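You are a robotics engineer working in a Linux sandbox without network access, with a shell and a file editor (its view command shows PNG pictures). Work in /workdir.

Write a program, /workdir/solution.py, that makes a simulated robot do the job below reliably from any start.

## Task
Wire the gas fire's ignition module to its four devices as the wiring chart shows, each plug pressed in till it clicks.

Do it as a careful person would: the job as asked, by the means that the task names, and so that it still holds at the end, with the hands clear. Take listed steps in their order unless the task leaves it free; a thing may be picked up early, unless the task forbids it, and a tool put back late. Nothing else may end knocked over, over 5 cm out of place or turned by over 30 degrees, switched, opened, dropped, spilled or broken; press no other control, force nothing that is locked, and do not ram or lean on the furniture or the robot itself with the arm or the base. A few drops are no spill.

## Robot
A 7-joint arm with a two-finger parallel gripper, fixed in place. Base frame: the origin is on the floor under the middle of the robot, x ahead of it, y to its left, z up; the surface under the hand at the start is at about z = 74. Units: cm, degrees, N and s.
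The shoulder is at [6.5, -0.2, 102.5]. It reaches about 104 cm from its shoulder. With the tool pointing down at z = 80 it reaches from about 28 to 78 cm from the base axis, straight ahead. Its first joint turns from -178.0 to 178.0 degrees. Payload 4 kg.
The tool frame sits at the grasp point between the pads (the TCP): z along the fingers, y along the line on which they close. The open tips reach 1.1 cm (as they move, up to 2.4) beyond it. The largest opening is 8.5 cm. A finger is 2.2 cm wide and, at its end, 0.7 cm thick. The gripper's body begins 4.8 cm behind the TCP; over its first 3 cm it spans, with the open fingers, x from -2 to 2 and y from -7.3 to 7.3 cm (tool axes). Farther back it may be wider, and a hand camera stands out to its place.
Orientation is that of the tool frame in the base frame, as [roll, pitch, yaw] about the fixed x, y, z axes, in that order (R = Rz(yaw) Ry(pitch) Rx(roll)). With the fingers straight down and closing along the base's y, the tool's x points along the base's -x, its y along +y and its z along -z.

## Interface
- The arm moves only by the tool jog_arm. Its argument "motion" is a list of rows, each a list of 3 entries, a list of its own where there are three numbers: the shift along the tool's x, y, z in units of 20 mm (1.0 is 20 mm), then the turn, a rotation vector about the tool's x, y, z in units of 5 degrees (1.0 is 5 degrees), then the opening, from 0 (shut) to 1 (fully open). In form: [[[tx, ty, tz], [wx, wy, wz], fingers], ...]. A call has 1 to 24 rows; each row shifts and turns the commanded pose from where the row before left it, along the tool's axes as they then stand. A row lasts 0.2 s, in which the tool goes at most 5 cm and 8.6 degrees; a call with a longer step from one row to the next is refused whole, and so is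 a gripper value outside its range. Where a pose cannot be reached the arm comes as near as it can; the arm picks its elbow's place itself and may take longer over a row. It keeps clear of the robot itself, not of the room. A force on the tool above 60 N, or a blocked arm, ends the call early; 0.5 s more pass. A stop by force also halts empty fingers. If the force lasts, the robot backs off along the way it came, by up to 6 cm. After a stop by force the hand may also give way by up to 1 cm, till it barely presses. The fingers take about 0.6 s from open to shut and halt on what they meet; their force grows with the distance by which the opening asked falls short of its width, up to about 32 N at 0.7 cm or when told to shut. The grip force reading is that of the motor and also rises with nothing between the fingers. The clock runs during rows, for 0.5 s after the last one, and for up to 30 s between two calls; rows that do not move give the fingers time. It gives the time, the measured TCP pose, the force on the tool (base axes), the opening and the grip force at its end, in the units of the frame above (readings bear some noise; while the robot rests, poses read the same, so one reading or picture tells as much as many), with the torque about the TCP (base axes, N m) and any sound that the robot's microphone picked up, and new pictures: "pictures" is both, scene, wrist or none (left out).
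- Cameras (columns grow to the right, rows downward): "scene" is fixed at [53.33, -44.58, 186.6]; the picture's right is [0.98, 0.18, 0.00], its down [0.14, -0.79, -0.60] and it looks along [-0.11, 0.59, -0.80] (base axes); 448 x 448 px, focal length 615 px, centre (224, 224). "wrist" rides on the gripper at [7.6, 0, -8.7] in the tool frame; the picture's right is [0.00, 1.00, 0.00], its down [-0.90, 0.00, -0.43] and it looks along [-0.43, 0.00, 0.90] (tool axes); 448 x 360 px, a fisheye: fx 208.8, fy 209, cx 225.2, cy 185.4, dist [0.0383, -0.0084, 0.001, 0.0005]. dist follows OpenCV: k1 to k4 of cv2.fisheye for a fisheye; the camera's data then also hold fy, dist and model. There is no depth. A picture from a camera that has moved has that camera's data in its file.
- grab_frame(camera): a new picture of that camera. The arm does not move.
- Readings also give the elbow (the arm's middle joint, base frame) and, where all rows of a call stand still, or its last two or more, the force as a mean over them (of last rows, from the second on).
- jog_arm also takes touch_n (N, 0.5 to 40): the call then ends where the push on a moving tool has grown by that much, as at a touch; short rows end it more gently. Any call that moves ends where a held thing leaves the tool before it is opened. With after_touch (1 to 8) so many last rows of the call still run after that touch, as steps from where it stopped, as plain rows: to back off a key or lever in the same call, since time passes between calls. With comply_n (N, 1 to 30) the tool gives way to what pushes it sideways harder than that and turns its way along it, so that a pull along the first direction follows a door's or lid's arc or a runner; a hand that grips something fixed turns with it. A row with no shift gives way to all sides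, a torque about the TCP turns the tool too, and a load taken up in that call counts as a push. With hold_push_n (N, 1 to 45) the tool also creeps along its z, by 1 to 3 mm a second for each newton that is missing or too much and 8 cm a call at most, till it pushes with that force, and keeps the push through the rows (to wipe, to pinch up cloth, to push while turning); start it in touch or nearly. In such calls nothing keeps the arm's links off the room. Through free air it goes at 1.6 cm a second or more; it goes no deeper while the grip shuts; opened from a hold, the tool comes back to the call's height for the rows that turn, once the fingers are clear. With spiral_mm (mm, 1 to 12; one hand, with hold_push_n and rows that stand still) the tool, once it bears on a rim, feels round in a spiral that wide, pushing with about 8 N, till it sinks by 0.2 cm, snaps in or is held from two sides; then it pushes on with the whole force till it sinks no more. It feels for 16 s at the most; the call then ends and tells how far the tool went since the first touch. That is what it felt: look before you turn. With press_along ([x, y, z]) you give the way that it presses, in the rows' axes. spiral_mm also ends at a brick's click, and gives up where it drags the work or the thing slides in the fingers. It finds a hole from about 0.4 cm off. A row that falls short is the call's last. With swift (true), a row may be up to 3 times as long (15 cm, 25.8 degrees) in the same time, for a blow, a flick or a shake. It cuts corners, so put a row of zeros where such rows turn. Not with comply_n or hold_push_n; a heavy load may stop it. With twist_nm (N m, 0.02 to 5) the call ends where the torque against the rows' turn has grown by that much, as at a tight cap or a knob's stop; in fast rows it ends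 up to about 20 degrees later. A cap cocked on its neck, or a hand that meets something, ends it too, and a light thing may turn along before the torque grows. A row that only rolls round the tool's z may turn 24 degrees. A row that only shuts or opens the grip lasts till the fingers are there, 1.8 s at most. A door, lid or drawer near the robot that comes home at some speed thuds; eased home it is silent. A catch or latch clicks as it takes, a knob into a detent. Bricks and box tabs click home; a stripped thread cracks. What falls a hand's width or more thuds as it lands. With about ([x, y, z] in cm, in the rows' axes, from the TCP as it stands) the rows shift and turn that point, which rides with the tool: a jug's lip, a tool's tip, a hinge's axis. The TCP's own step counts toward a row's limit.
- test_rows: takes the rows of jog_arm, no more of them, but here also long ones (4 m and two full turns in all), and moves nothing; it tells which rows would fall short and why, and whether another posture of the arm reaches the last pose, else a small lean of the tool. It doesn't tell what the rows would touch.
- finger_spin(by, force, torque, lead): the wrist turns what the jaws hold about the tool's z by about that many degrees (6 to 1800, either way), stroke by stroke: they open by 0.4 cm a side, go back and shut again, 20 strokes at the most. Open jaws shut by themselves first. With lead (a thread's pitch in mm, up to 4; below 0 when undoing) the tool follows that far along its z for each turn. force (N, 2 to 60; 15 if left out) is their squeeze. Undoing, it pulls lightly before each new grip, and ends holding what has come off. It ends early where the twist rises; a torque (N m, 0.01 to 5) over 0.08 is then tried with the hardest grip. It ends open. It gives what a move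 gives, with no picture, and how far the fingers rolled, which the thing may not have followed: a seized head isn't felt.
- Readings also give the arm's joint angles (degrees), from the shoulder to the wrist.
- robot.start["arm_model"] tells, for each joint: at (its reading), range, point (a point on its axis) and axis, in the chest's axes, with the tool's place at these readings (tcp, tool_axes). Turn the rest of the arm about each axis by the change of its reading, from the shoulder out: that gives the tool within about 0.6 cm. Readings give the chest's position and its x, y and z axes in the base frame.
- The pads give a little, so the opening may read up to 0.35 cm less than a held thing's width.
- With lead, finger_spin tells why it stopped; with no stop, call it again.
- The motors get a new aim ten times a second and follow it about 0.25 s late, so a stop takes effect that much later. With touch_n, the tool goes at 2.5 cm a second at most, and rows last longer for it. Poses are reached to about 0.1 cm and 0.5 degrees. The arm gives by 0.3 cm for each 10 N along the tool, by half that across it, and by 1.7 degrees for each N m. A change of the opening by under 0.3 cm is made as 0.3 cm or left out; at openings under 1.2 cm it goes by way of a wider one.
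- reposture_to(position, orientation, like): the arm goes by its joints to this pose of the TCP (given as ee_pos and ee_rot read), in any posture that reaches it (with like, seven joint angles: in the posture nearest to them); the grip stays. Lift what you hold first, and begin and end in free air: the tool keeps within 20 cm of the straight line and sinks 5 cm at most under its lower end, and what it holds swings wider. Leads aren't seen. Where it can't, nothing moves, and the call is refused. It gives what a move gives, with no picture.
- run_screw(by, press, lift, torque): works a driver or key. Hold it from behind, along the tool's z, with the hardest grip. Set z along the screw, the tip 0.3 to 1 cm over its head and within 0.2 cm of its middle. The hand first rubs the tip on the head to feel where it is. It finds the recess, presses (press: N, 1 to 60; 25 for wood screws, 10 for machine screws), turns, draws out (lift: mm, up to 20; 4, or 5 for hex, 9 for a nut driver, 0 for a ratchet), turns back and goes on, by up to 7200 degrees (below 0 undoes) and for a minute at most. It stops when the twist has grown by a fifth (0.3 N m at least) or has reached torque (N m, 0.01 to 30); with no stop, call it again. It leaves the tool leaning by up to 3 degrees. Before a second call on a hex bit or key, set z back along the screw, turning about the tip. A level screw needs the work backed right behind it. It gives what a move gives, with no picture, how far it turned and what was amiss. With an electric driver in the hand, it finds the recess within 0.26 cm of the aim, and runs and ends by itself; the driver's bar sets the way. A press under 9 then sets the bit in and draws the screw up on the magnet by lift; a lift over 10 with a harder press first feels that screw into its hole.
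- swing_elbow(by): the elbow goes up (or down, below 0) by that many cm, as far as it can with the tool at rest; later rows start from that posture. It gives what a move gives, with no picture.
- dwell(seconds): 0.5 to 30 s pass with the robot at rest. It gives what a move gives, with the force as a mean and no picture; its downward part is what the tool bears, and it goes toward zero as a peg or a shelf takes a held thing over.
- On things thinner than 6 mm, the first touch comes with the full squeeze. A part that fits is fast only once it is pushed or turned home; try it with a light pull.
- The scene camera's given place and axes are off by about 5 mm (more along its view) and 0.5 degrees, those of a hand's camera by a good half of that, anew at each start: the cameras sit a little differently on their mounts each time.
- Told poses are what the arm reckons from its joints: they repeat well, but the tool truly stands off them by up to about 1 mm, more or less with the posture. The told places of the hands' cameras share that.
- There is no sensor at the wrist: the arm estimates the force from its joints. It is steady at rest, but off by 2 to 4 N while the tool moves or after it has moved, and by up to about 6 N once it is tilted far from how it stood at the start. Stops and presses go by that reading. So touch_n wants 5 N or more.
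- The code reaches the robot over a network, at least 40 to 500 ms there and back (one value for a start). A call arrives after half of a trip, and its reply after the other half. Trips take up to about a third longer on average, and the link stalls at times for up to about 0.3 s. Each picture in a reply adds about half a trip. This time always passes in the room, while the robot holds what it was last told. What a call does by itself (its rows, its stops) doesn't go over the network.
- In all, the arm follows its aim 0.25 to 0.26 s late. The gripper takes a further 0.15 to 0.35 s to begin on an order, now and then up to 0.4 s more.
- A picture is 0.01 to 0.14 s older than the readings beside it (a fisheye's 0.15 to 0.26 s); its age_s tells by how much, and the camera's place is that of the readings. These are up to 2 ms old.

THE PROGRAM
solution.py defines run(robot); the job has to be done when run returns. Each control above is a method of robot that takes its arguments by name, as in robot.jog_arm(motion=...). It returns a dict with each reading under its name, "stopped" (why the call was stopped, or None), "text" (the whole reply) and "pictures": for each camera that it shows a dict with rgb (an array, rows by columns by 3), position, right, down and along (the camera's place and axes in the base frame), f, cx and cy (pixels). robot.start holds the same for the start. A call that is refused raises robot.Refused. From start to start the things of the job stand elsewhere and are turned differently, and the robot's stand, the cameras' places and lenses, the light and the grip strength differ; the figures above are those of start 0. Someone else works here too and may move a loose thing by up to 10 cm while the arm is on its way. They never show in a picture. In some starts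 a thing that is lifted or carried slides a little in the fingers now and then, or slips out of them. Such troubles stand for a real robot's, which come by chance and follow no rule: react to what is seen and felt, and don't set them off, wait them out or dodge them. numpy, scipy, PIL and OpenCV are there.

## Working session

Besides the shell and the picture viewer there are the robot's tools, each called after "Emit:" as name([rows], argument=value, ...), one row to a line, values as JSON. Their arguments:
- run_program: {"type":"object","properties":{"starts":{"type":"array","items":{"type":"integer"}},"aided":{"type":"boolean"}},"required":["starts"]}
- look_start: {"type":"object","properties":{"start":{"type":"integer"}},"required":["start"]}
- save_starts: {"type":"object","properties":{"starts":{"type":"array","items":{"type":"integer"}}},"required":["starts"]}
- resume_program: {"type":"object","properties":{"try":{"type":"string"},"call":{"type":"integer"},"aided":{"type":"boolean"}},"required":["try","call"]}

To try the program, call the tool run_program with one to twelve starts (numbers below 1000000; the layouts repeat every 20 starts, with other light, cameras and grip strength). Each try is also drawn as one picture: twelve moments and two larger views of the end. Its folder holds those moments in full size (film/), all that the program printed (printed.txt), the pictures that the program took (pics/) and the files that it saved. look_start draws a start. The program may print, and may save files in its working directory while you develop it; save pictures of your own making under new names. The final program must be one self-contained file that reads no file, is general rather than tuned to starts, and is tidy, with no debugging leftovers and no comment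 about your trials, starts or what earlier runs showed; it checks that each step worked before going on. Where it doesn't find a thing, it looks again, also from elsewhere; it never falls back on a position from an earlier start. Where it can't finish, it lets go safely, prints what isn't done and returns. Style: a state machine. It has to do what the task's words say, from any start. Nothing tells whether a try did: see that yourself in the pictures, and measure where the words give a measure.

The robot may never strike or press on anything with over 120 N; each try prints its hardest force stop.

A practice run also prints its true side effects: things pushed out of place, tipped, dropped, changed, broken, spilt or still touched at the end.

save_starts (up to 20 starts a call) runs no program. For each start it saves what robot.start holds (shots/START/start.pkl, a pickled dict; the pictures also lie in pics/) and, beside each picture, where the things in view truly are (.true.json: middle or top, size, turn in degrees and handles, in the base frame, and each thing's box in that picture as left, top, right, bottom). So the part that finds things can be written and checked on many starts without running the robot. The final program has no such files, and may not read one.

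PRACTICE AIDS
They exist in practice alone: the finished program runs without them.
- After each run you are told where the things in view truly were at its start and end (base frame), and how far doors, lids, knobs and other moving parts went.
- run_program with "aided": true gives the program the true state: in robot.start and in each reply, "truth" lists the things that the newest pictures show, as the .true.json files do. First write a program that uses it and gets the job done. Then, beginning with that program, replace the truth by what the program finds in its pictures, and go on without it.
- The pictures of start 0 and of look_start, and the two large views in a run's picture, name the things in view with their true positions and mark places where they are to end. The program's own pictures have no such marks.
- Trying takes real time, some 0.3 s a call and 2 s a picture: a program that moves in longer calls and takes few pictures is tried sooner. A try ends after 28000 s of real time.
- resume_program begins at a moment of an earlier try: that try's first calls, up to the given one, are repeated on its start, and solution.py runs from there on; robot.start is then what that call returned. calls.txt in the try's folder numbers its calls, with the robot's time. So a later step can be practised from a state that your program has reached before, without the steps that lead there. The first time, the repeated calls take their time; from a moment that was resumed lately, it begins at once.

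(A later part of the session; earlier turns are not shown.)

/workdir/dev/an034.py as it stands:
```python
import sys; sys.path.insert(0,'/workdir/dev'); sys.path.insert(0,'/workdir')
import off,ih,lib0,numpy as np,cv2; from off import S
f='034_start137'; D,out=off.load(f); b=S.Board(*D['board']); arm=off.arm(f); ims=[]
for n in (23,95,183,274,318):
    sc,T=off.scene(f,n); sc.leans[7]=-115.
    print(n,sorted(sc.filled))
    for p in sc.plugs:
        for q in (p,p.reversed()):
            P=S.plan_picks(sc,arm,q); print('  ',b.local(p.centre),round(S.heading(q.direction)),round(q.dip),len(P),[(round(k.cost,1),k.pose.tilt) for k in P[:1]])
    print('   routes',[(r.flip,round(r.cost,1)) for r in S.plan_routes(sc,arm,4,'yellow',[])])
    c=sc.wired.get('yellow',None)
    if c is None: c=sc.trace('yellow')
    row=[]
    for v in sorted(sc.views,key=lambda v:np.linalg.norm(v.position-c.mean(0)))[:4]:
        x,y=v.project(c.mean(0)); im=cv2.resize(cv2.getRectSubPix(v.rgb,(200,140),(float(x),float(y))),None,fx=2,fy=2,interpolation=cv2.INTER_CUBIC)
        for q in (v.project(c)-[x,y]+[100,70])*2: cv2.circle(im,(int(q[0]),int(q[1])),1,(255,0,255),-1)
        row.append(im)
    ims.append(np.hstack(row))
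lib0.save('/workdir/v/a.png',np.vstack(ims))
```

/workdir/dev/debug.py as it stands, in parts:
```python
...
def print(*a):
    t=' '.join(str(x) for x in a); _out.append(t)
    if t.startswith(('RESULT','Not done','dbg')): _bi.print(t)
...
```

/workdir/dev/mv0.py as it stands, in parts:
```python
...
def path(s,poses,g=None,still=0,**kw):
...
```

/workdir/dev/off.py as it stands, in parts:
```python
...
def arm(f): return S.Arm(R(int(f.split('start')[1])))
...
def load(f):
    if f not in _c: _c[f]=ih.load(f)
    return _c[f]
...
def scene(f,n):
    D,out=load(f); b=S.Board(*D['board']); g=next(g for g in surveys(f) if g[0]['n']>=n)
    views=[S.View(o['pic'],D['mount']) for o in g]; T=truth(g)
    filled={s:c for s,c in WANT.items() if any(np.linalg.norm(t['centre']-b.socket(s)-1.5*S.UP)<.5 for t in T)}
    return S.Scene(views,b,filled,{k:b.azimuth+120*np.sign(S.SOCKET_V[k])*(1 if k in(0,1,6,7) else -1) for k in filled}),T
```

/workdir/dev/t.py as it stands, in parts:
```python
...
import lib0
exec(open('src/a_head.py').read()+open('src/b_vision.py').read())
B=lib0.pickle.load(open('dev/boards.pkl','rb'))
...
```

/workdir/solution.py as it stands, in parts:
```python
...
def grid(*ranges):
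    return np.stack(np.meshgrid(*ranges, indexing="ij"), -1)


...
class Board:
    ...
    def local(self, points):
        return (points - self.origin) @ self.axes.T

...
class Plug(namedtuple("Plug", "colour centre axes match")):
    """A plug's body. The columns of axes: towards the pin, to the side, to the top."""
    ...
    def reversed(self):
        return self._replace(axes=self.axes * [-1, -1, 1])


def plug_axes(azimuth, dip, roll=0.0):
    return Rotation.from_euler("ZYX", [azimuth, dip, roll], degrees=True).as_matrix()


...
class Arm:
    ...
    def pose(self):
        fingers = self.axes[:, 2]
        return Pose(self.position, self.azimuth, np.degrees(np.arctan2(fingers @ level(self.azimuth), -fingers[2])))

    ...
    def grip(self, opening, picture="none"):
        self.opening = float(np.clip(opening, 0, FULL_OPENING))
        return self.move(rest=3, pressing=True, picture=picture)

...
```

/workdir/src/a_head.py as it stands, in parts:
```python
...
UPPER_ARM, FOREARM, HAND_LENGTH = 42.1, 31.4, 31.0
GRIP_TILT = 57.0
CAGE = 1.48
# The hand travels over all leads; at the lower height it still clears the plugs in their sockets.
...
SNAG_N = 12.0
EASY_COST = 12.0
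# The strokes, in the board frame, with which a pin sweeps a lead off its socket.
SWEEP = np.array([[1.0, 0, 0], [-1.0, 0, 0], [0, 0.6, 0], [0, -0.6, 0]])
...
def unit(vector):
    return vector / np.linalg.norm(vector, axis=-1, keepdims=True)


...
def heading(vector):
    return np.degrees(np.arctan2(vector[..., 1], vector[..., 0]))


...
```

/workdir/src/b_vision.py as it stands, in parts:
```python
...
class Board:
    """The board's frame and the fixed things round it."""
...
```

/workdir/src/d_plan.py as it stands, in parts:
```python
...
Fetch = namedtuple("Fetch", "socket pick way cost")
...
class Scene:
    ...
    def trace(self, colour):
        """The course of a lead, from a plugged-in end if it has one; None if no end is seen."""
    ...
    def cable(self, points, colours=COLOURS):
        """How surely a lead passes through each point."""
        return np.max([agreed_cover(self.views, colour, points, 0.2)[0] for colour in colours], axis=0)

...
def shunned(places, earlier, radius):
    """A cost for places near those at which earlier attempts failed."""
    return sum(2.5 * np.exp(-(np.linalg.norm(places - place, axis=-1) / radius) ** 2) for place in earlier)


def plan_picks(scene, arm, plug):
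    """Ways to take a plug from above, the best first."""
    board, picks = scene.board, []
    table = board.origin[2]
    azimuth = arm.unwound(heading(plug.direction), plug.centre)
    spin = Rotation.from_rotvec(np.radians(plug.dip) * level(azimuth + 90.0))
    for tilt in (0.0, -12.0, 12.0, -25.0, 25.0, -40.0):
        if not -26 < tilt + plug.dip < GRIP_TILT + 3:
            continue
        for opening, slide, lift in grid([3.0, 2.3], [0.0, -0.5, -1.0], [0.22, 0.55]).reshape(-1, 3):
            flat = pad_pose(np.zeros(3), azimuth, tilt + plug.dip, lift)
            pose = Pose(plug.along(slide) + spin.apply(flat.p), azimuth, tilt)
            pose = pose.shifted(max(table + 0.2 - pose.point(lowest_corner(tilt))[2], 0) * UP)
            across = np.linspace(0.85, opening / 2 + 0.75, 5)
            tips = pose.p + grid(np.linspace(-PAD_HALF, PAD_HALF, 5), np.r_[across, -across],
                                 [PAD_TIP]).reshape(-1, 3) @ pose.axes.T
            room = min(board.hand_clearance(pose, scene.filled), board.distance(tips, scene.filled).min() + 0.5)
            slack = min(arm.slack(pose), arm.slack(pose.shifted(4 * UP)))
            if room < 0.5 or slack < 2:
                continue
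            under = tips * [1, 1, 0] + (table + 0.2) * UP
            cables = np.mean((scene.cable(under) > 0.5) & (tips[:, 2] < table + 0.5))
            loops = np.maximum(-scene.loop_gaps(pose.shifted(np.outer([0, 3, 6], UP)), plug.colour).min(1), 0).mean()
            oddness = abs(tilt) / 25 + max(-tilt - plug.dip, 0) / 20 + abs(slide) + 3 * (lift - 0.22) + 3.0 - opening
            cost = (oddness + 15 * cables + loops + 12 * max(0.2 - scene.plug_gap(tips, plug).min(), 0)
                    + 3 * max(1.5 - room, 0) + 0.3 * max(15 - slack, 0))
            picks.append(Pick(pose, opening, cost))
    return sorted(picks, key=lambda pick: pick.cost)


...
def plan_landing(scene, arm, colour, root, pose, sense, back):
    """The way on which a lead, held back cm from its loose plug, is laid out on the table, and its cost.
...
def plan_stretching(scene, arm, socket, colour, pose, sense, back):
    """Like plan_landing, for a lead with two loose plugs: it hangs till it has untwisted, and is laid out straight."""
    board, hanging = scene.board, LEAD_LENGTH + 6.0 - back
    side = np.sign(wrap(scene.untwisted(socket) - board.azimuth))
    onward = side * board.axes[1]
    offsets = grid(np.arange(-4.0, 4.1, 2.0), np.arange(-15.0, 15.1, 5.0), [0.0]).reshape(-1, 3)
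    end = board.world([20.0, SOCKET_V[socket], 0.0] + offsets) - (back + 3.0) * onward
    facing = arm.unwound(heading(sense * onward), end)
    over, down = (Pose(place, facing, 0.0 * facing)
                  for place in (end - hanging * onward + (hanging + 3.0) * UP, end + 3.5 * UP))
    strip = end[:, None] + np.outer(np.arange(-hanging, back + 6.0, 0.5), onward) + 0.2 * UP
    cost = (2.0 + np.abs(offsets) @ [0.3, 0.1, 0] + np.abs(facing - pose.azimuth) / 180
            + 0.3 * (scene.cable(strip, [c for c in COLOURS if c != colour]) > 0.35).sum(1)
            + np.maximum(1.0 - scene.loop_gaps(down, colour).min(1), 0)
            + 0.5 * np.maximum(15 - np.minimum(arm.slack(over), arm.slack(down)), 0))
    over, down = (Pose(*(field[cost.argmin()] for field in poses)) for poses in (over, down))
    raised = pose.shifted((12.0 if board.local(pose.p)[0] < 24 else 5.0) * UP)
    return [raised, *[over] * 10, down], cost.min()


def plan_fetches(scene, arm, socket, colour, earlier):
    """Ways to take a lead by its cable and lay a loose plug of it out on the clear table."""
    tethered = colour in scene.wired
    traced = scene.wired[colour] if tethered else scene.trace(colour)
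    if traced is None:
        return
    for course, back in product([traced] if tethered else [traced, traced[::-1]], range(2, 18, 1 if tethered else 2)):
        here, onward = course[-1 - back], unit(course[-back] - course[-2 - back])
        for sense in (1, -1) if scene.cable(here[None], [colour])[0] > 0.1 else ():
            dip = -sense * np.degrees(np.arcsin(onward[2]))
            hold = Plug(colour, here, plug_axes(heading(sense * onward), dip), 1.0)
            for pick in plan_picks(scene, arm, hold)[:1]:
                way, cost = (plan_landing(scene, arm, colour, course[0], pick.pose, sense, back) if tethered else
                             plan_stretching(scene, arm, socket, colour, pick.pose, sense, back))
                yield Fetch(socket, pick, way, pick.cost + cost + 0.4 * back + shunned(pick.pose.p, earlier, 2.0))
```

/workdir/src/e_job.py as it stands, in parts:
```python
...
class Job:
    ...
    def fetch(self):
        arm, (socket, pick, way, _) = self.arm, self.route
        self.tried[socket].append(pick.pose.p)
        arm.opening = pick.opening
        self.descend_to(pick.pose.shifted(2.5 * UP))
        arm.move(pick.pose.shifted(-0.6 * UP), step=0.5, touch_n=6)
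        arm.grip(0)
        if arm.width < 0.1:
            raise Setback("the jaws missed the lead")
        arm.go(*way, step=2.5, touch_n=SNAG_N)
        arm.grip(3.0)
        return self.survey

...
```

View /workdir/v/a.png

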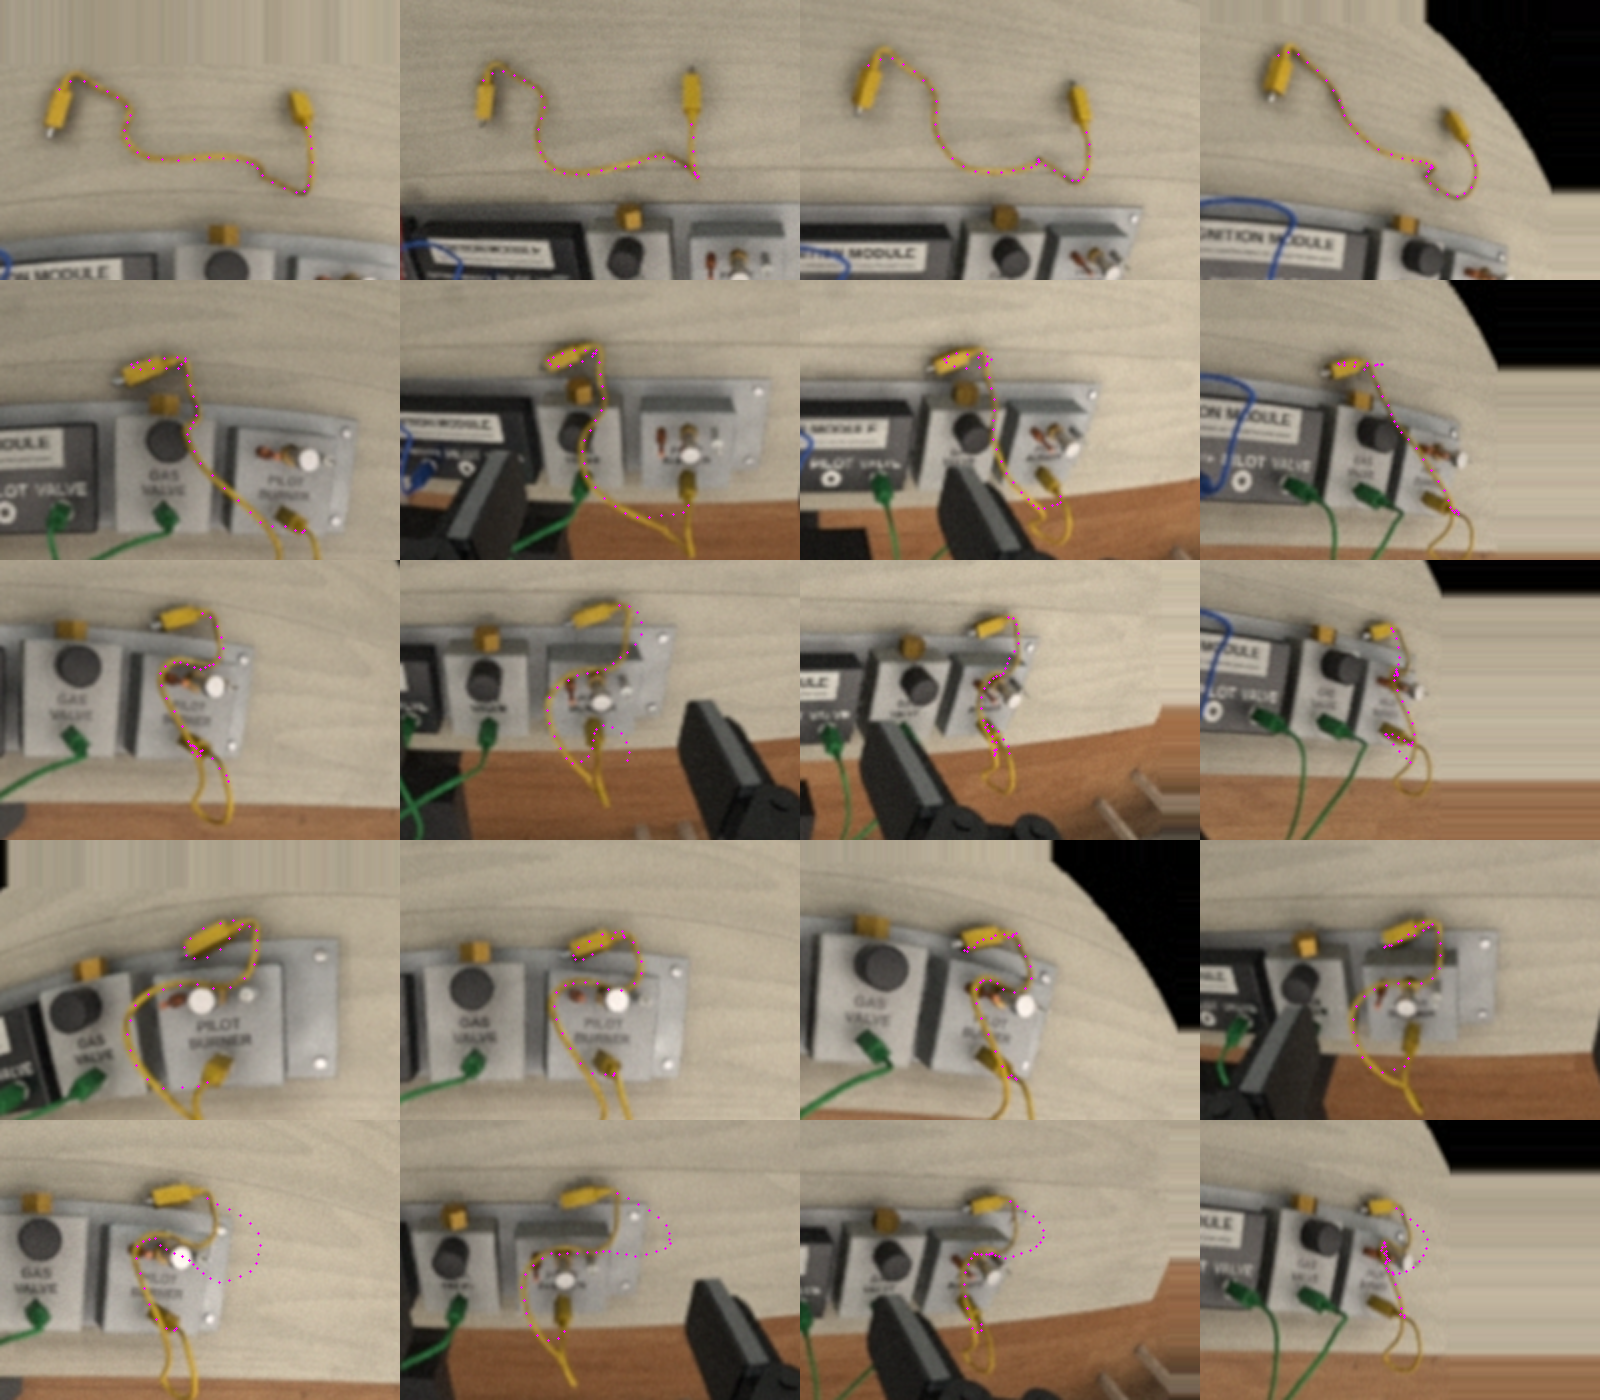

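```bash
cd /workdir && python3 - <<'EOF'
def sub(f,a,b):
    s=open(f).read(); assert s.count(a)==1,(f,a,s.count(a)); open(f,'w').write(s.replace(a,b))
s=open('src/d_plan.py').read()
i=s.index('def plan_fetches')
s=s[:i]+'''def find_holds(scene, colour, courses):
    """Where a lead can be held: by its cable or, askew, by a loose plug that lies too near to something.

    Gives the place as if it were a plug, how far back from the loose end it is, and the openings that suit it."""
    for plug, skew in product(scene.plugs, (-60.0, -45.0, -30.0, 30.0, 45.0, 60.0)):
        if plug.colour == colour and abs(plug.dip) < 20:
            yield plug._replace(axes=plug_axes(heading(plug.direction) + skew, 0.0)), 0, [2.4 + abs(skew) / 25]
    for course, back in product(courses, range(2, 18, len(courses))):
        here, onward = course[-1 - back], unit(course[-back] - course[-2 - back])
        if scene.cable(here[None], [colour])[0] > 0.1:
            yield Plug(colour, here, plug_axes(heading(onward), -np.degrees(np.arcsin(onward[2]))), 1.0), back, OPENINGS


def plan_fetches(scene, arm, socket, colour, earlier):
    """Ways to take hold of a lead and lay a loose plug of it out on the clear table."""
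    tethered = colour in scene.wired
    course = scene.wired[colour] if tethered else scene.trace(colour)
    if course is None:
        return
    for hold, back, openings in find_holds(scene, colour, [course] if tethered else [course, course[::-1]]):
        for sense in (1, -1):
            for pick in plan_picks(scene, arm, hold if sense > 0 else hold.reversed(), openings)[:1]:
                way, cost = (plan_landing(scene, arm, colour, course[0], pick.pose, sense, back) if tethered else
                             plan_stretching(scene, arm, socket, colour, pick.pose, sense, back))
                yield Fetch(socket, pick, way, pick.cost + cost + 0.4 * back + shunned(pick.pose.p, earlier, 2.0))


'''
open('src/d_plan.py','w').write(s)
sub('src/d_plan.py','def plan_picks(scene, arm, plug):','def plan_picks(scene, arm, plug, openings=OPENINGS):')
sub('src/d_plan.py','grid([3.0, 2.3], [0.0, -0.5, -1.0]','grid(openings, [0.0, -0.5, -1.0]')
sub('src/d_plan.py','''            oddness = abs(tilt) / 25 + max(-tilt - plug.dip, 0) / 20 + abs(slide) + 3 * (lift - 0.22) + 3.0 - opening
''','''            oddness = (abs(tilt) / 25 + max(-tilt - plug.dip, 0) / 20 + abs(slide) + 3 * (lift - 0.22)
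                       + abs(opening - OPENINGS[0]))
''')
sub('src/d_plan.py','cost = (2.0 + np.abs(offsets) @','cost = (LAST_RESORT + np.abs(offsets) @')
sub('src/a_head.py','GRIP_TILT = 57.0\n','OPENINGS = (3.0, 2.3)\nGRIP_TILT = 57.0\n')
sub('src/a_head.py','EASY_COST = 12.0\n','EASY_COST, LAST_RESORT = 12.0, 12.0\n')
sub('src/e_job.py','        arm.grip(3.0)\n        return self.survey','        arm.grip(max(pick.opening, 3.0))\n        return self.survey')
sub('dev/an034.py',"    c=sc.wired.get","    print('   fetch',sorted([(round(float(r.cost),1),b.local(r.pick.pose.p).round(1).tolist(),round(r.pick.pose.azimuth),r.pick.pose.tilt,float(r.pick.opening)) for r in S.plan_fetches(sc,arm,4,'yellow',[])])[:4])\n    c=sc.wired.get")
EOF
./build.sh final; awk 'length>120' solution.py; python3 dev/an034.py | grep -E "^[0-9]|fetch"; sed -n 465,470p runs/034_start137/calls.txt
```

```text
23 [0, 1, 2, 3, 5, 6]
   fetch [(15.9, [19.2, -4.9, 2.6], 54, 0.0, 3.0), (16.0, [18.7, -5.5, 2.6], -126, 0.0, 3.0), (16.2, [11.5, -19.2, 6.3], -174, 0.0, 3.0), (16.2, [17.8, -6.4, 2.6], 32, 0.0, 3.0)]
95 [0, 1, 2, 3, 5, 6, 7]
   fetch [(7.4, [10.4, -11.8, 6.6], 96, 0.0, 3.0), (8.2, [10.3, -15.0, 4.1], 28, 0.0, 3.0), (8.7, [9.3, -15.3, 4.4], 10, 0.0, 3.0), (9.3, [8.3, -15.7, 5.5], -1, -12.0, 3.0)]
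183 [0, 1, 2, 3, 5, 6, 7]
   fetch [(8.9, [9.6, -25.8, 2.8], -142, 25.0, 3.0), (9.8, [9.3, -26.0, 2.8], 38, -12.0, 3.0), (11.4, [10.4, -23.4, 3.4], 136, 25.0, 3.5999999999999996), (11.6, [9.9, -22.6, 3.4], -29, -12.0, 4.2)]
274 [0, 1, 2, 3, 5, 6, 7]
   fetch [(9.0, [7.4, -25.1, 5.8], -3, 0.0, 3.0), (9.5, [8.9, -24.6, 4.6], 33, 0.0, 3.0), (10.1, [9.3, -23.4, 5.9], -67, -25.0, 3.0), (10.2, [9.4, -25.1, 3.6], 113, 25.0, 3.0)]
318 [0, 1, 2, 3, 5, 6, 7]
   fetch [(10.8, [9.2, -24.1, 3.1], -33, 0.0, 4.2), (11.4, [9.2, -24.0, 3.1], -18, 0.0, 4.8), (11.4, [9.4, -24.5, 3.3], -48, -12.0, 3.5999999999999996), (11.4, [9.6, -24.7, 3.3], 132, 12.0, 3.5999999999999996)]
465 1375.3 s jog_arm
466 1377.3 s jog_arm
467 1379.3 s jog_arm
468 1381.4 s jog_arm
469 1383.4 s jog_arm
470 1390.8 s jog_arm
```

```bash
cd /workdir && cat > dev/an034b.py <<'EOF'
import sys; sys.path.insert(0,'/workdir/dev'); sys.path.insert(0,'/workdir')
import off,ih,lib0,numpy as np,cv2; from off import S
for f,n,k,col in (('034_start137',95,4,'yellow'),('034_start137',183,4,'yellow'),('034_start137',274,4,'yellow'),('021_start18',356,4,'yellow'),('022_start57',361,4,'yellow')):
    D,out=off.load(f); b=S.Board(*D['board']); arm=off.arm(f)
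    sc,T=off.scene(f,n); print(f,n,[(b.local(p.centre),round(S.heading(p.direction)-b.azimuth),round(p.dip)) for p in sc.plugs])
    if col not in sc.wired: continue
    for hold,back,op in S.find_holds(sc,col,[sc.wired[col]]):
        P=[S.plan_picks(sc,arm,h,op)[:1] for h in (hold,hold.reversed())]
        if any(P): print('  ',back,b.local(hold.centre),round(S.heading(hold.direction)),'cover %.2f'%sc.cable(hold.centre[None],[col])[0],[(round(float(p[0].cost),1),p[0].pose.tilt) for p in P if p])
EOF
python3 dev/an034b.py
```

```text
034_start137 95 [(array([ 10.  , -12.18,   0.82]), 111, -8)]
   0 [ 10.   -12.18   0.82] 51 cover 0.99 [(4.7, -12.0), (4.7, 25.0)]
   0 [ 10.   -12.18   0.82] 66 cover 0.99 [(4.8, -12.0), (4.6, 12.0)]
   0 [ 10.   -12.18   0.82] 141 cover 0.99 [(4.9, 12.0), (5.1, -12.0)]
   0 [ 10.   -12.18   0.82] 156 cover 0.99 [(4.1, 12.0), (4.2, 0.0)]
   0 [ 10.   -12.18   0.82] 171 cover 0.99 [(3.3, 12.0), (2.9, -12.0)]
   6 [ 10.36 -11.58   3.05] -84 cover 0.47 [(1.2, 0.0)]
   7 [ 10.32 -11.22   2.12] -56 cover 0.84 [(6.5, -25.0)]
   13 [  9.8  -15.24   1.36] 28 cover 0.17 [(2.7, 0.0), (6.6, 25.0)]
   14 [  8.99 -15.38   1.94] 10 cover 0.12 [(3.0, 0.0), (5.4, 12.0)]
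   16 [  7.48 -15.66   3.2 ] -1 cover 0.14 [(2.9, -12.0), (5.4, 25.0)]
034_start137 183 [(array([  9.12, -22.2 ,   0.87]), 107, -8)]
   0 [  9.12 -22.2    0.87] 46 cover 1.00 [(5.4, -12.0), (5.4, 12.0)]
   0 [  9.12 -22.2    0.87] 61 cover 1.00 [(6.1, -25.0), (5.6, 25.0)]
   0 [  9.12 -22.2    0.87] 136 cover 1.00 [(3.7, 25.0), (4.1, -12.0)]
   0 [  9.12 -22.2    0.87] 151 cover 1.00 [(3.7, 25.0), (3.8, -12.0)]
   0 [  9.12 -22.2    0.87] 166 cover 1.00 [(3.6, 25.0), (4.0, -12.0)]
   2 [  9.01 -26.26   0.04] 38 cover 0.12 [(4.2, -12.0), (3.3, 25.0)]
   14 [  5.47 -19.17   6.14] -63 cover 0.31 [(5.2, 12.0)]
034_start137 274 [(array([  8.14, -21.83,   1.25]), 110, -5)]
   0 [  8.14 -21.83   1.25] 140 cover 1.00 [(5.4, 25.0)]
   0 [  8.14 -21.83   1.25] 155 cover 1.00 [(4.7, 12.0), (4.9, -12.0)]
   0 [  8.14 -21.83   1.25] 170 cover 1.00 [(3.6, 12.0), (3.7, 0.0)]
   3 [  8.72 -22.12   3.77] -67 cover 0.29 [(4.7, -25.0), (4.3, 25.0)]
   10 [  8.16 -22.87  -0.04] 133 cover 0.97 [(9.4, 25.0)]
   11 [  8.7  -23.6    0.36] 113 cover 0.85 [(4.6, 25.0)]
   13 [  8.43 -24.91   1.76] 33 cover 0.24 [(4.0, 0.0), (8.6, 25.0)]
   15 [  7.08 -25.07   3.22] -3 cover 0.12 [(2.9, 0.0), (4.4, 25.0)]
   16 [  6.26 -24.97   3.78] -23 cover 0.12 [(4.1, -12.0), (5.2, 12.0)]
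021_start18 356 []
   2 [5.46 4.   5.14] 113 cover 0.30 [(0.0, 0.0), (1.5, 25.0)]
   3 [5.21 3.21 5.7 ] 118 cover 0.37 [(0.0, 0.0), (1.5, 25.0)]
   4 [4.96 2.42 6.26] 122 cover 0.73 [(0.0, 0.0), (1.5, 25.0)]
   5 [4.85 1.64 6.87] 127 cover 0.68 [(0.0, 0.0), (1.6, 25.0)]
   6 [4.73 0.85 7.47] 123 cover 0.54 [(0.0, 0.0), (1.7, 25.0)]
   7 [4.52 0.14 8.15] 122 cover 0.57 [(0.0, 0.0), (1.5, 25.0)]
   8 [ 4.37 -0.74  8.59] 122 cover 0.59 [(0.0, 0.0), (1.0, 25.0)]
   9 [ 4.09 -1.62  8.98] 121 cover 0.51 [(0.0, 0.0), (0.9, 12.0)]
   10 [ 3.92 -2.55  9.3 ] 124 cover 0.68 [(0.0, 0.0), (0.6, 12.0)]
   11 [ 3.74 -3.52  9.48] 124 cover 0.74 [(0.0, 0.0), (0.6, 12.0)]
   12 [ 3.57 -4.45  9.8 ] 125 cover 0.81 [(0.0, 0.0), (1.0, 25.0)]
   13 [ 3.42 -5.33 10.24] 129 cover 0.45 [(0.0, 0.0), (1.0, 25.0)]
   14 [ 3.38 -6.26 10.62] 133 cover 0.53 [(0.3, 0.0), (1.0, 12.0)]
   15 [ 3.34 -7.19 10.99] 129 cover 0.72 [(0.5, -12.0), (1.1, 25.0)]
   16 [ 3.2  -8.07 11.44] 122 cover 0.67 [(0.7, -12.0), (1.2, 25.0)]
   17 [ 2.93 -8.95 11.83] 114 cover 0.60 [(0.6, 12.0), (1.4, 25.0)]
022_start57 361 []
   3 [5.95 3.64 4.52] 79 cover 0.20 [(0.6, 0.0), (1.2, 0.0)]
   4 [5.71 2.74 4.88] 79 cover 0.35 [(0.1, 0.0), (0.9, 12.0)]
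   5 [5.6  1.8  5.19] 83 cover 0.48 [(0.0, 0.0), (0.8, 12.0)]
   6 [5.49 0.85 5.51] 83 cover 0.56 [(0.0, 0.0), (0.5, 12.0)]
   7 [ 5.37 -0.14  5.53] 83 cover 0.44 [(0.0, 0.0), (0.1, 0.0)]
   8 [ 5.24 -1.13  5.56] 86 cover 0.47 [(0.0, 0.0), (0.0, 0.0)]
   9 [ 5.24 -2.13  5.52] 86 cover 0.29 [(0.0, 0.0), (0.0, 0.0)]
   10 [ 5.11 -3.12  5.54] 82 cover 0.30 [(0.0, 0.0), (0.2, 0.0)]
   11 [ 4.95 -4.1   5.69] 81 cover 0.24 [(0.0, 0.0), (0.4, 0.0)]
   12 [ 4.79 -5.07  5.83] 78 cover 0.45 [(0.1, 0.0), (0.8, 12.0)]
   13 [ 4.53 -6.04  5.89] 78 cover 0.22 [(1.4, 0.0), (1.6, 25.0)]
   14 [ 4.37 -7.01  6.03] 84 cover 0.33 [(2.0, 0.0), (2.5, 12.0)]
   15 [ 4.33 -7.98  6.27] 86 cover 0.47 [(1.3, 25.0), (1.6, 0.0)]
   16 [ 4.26 -8.91  6.63] 86 cover 0.68 [(0.3, 0.0), (1.2, 12.0)]
   17 [ 4.19 -9.84  7.  ] 86 cover 0.65 [(0.3, 0.0), (1.1, 0.0)]
```

```bash
cd /workdir; ls; ls runs | tail -5; wc -l src/*.py; cat build.sh; cat dev/pre_x.py
```

```text
build.sh
cache
dev
pics
runs
shots
solution.py
src
start0
v
031_start130
031_start137
032_start137
033_start137
034_start137
  141 src/a_head.py
  449 src/b_vision.py
  141 src/c_arm.py
  407 src/d_plan.py
  432 src/e_job.py
 1570 total
#!/bin/bash
cd /workdir; cat src/*.py > solution.py
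if [ "$1" != final ]; then cat dev/debug.py >> solution.py; echo "VERBOSE=${1:-0}" >> solution.py; [ -n "$2" ] && cat $2 >> solution.py; fi
python3 -c "import solution"
def PRE(job):
    job.board=Board(*[31.298, -4.953, 74.001, -0.063]); job.mount=np.array([-0.16568, -0.10955, 0.0481, -0.0018, -0.00263, -0.00119])
    job.filled.update({6:'green',5:'green',1:'red',2:'red',0:'blue',3:'blue'}); job.leans.update({k:0. for k in job.filled}); job.scene=1
    job.find_board=lambda: job.survey
    global plan_routes
    routes=plan_routes
    plan_routes=lambda *a: routes(*a) if job.tries[7] else []
```

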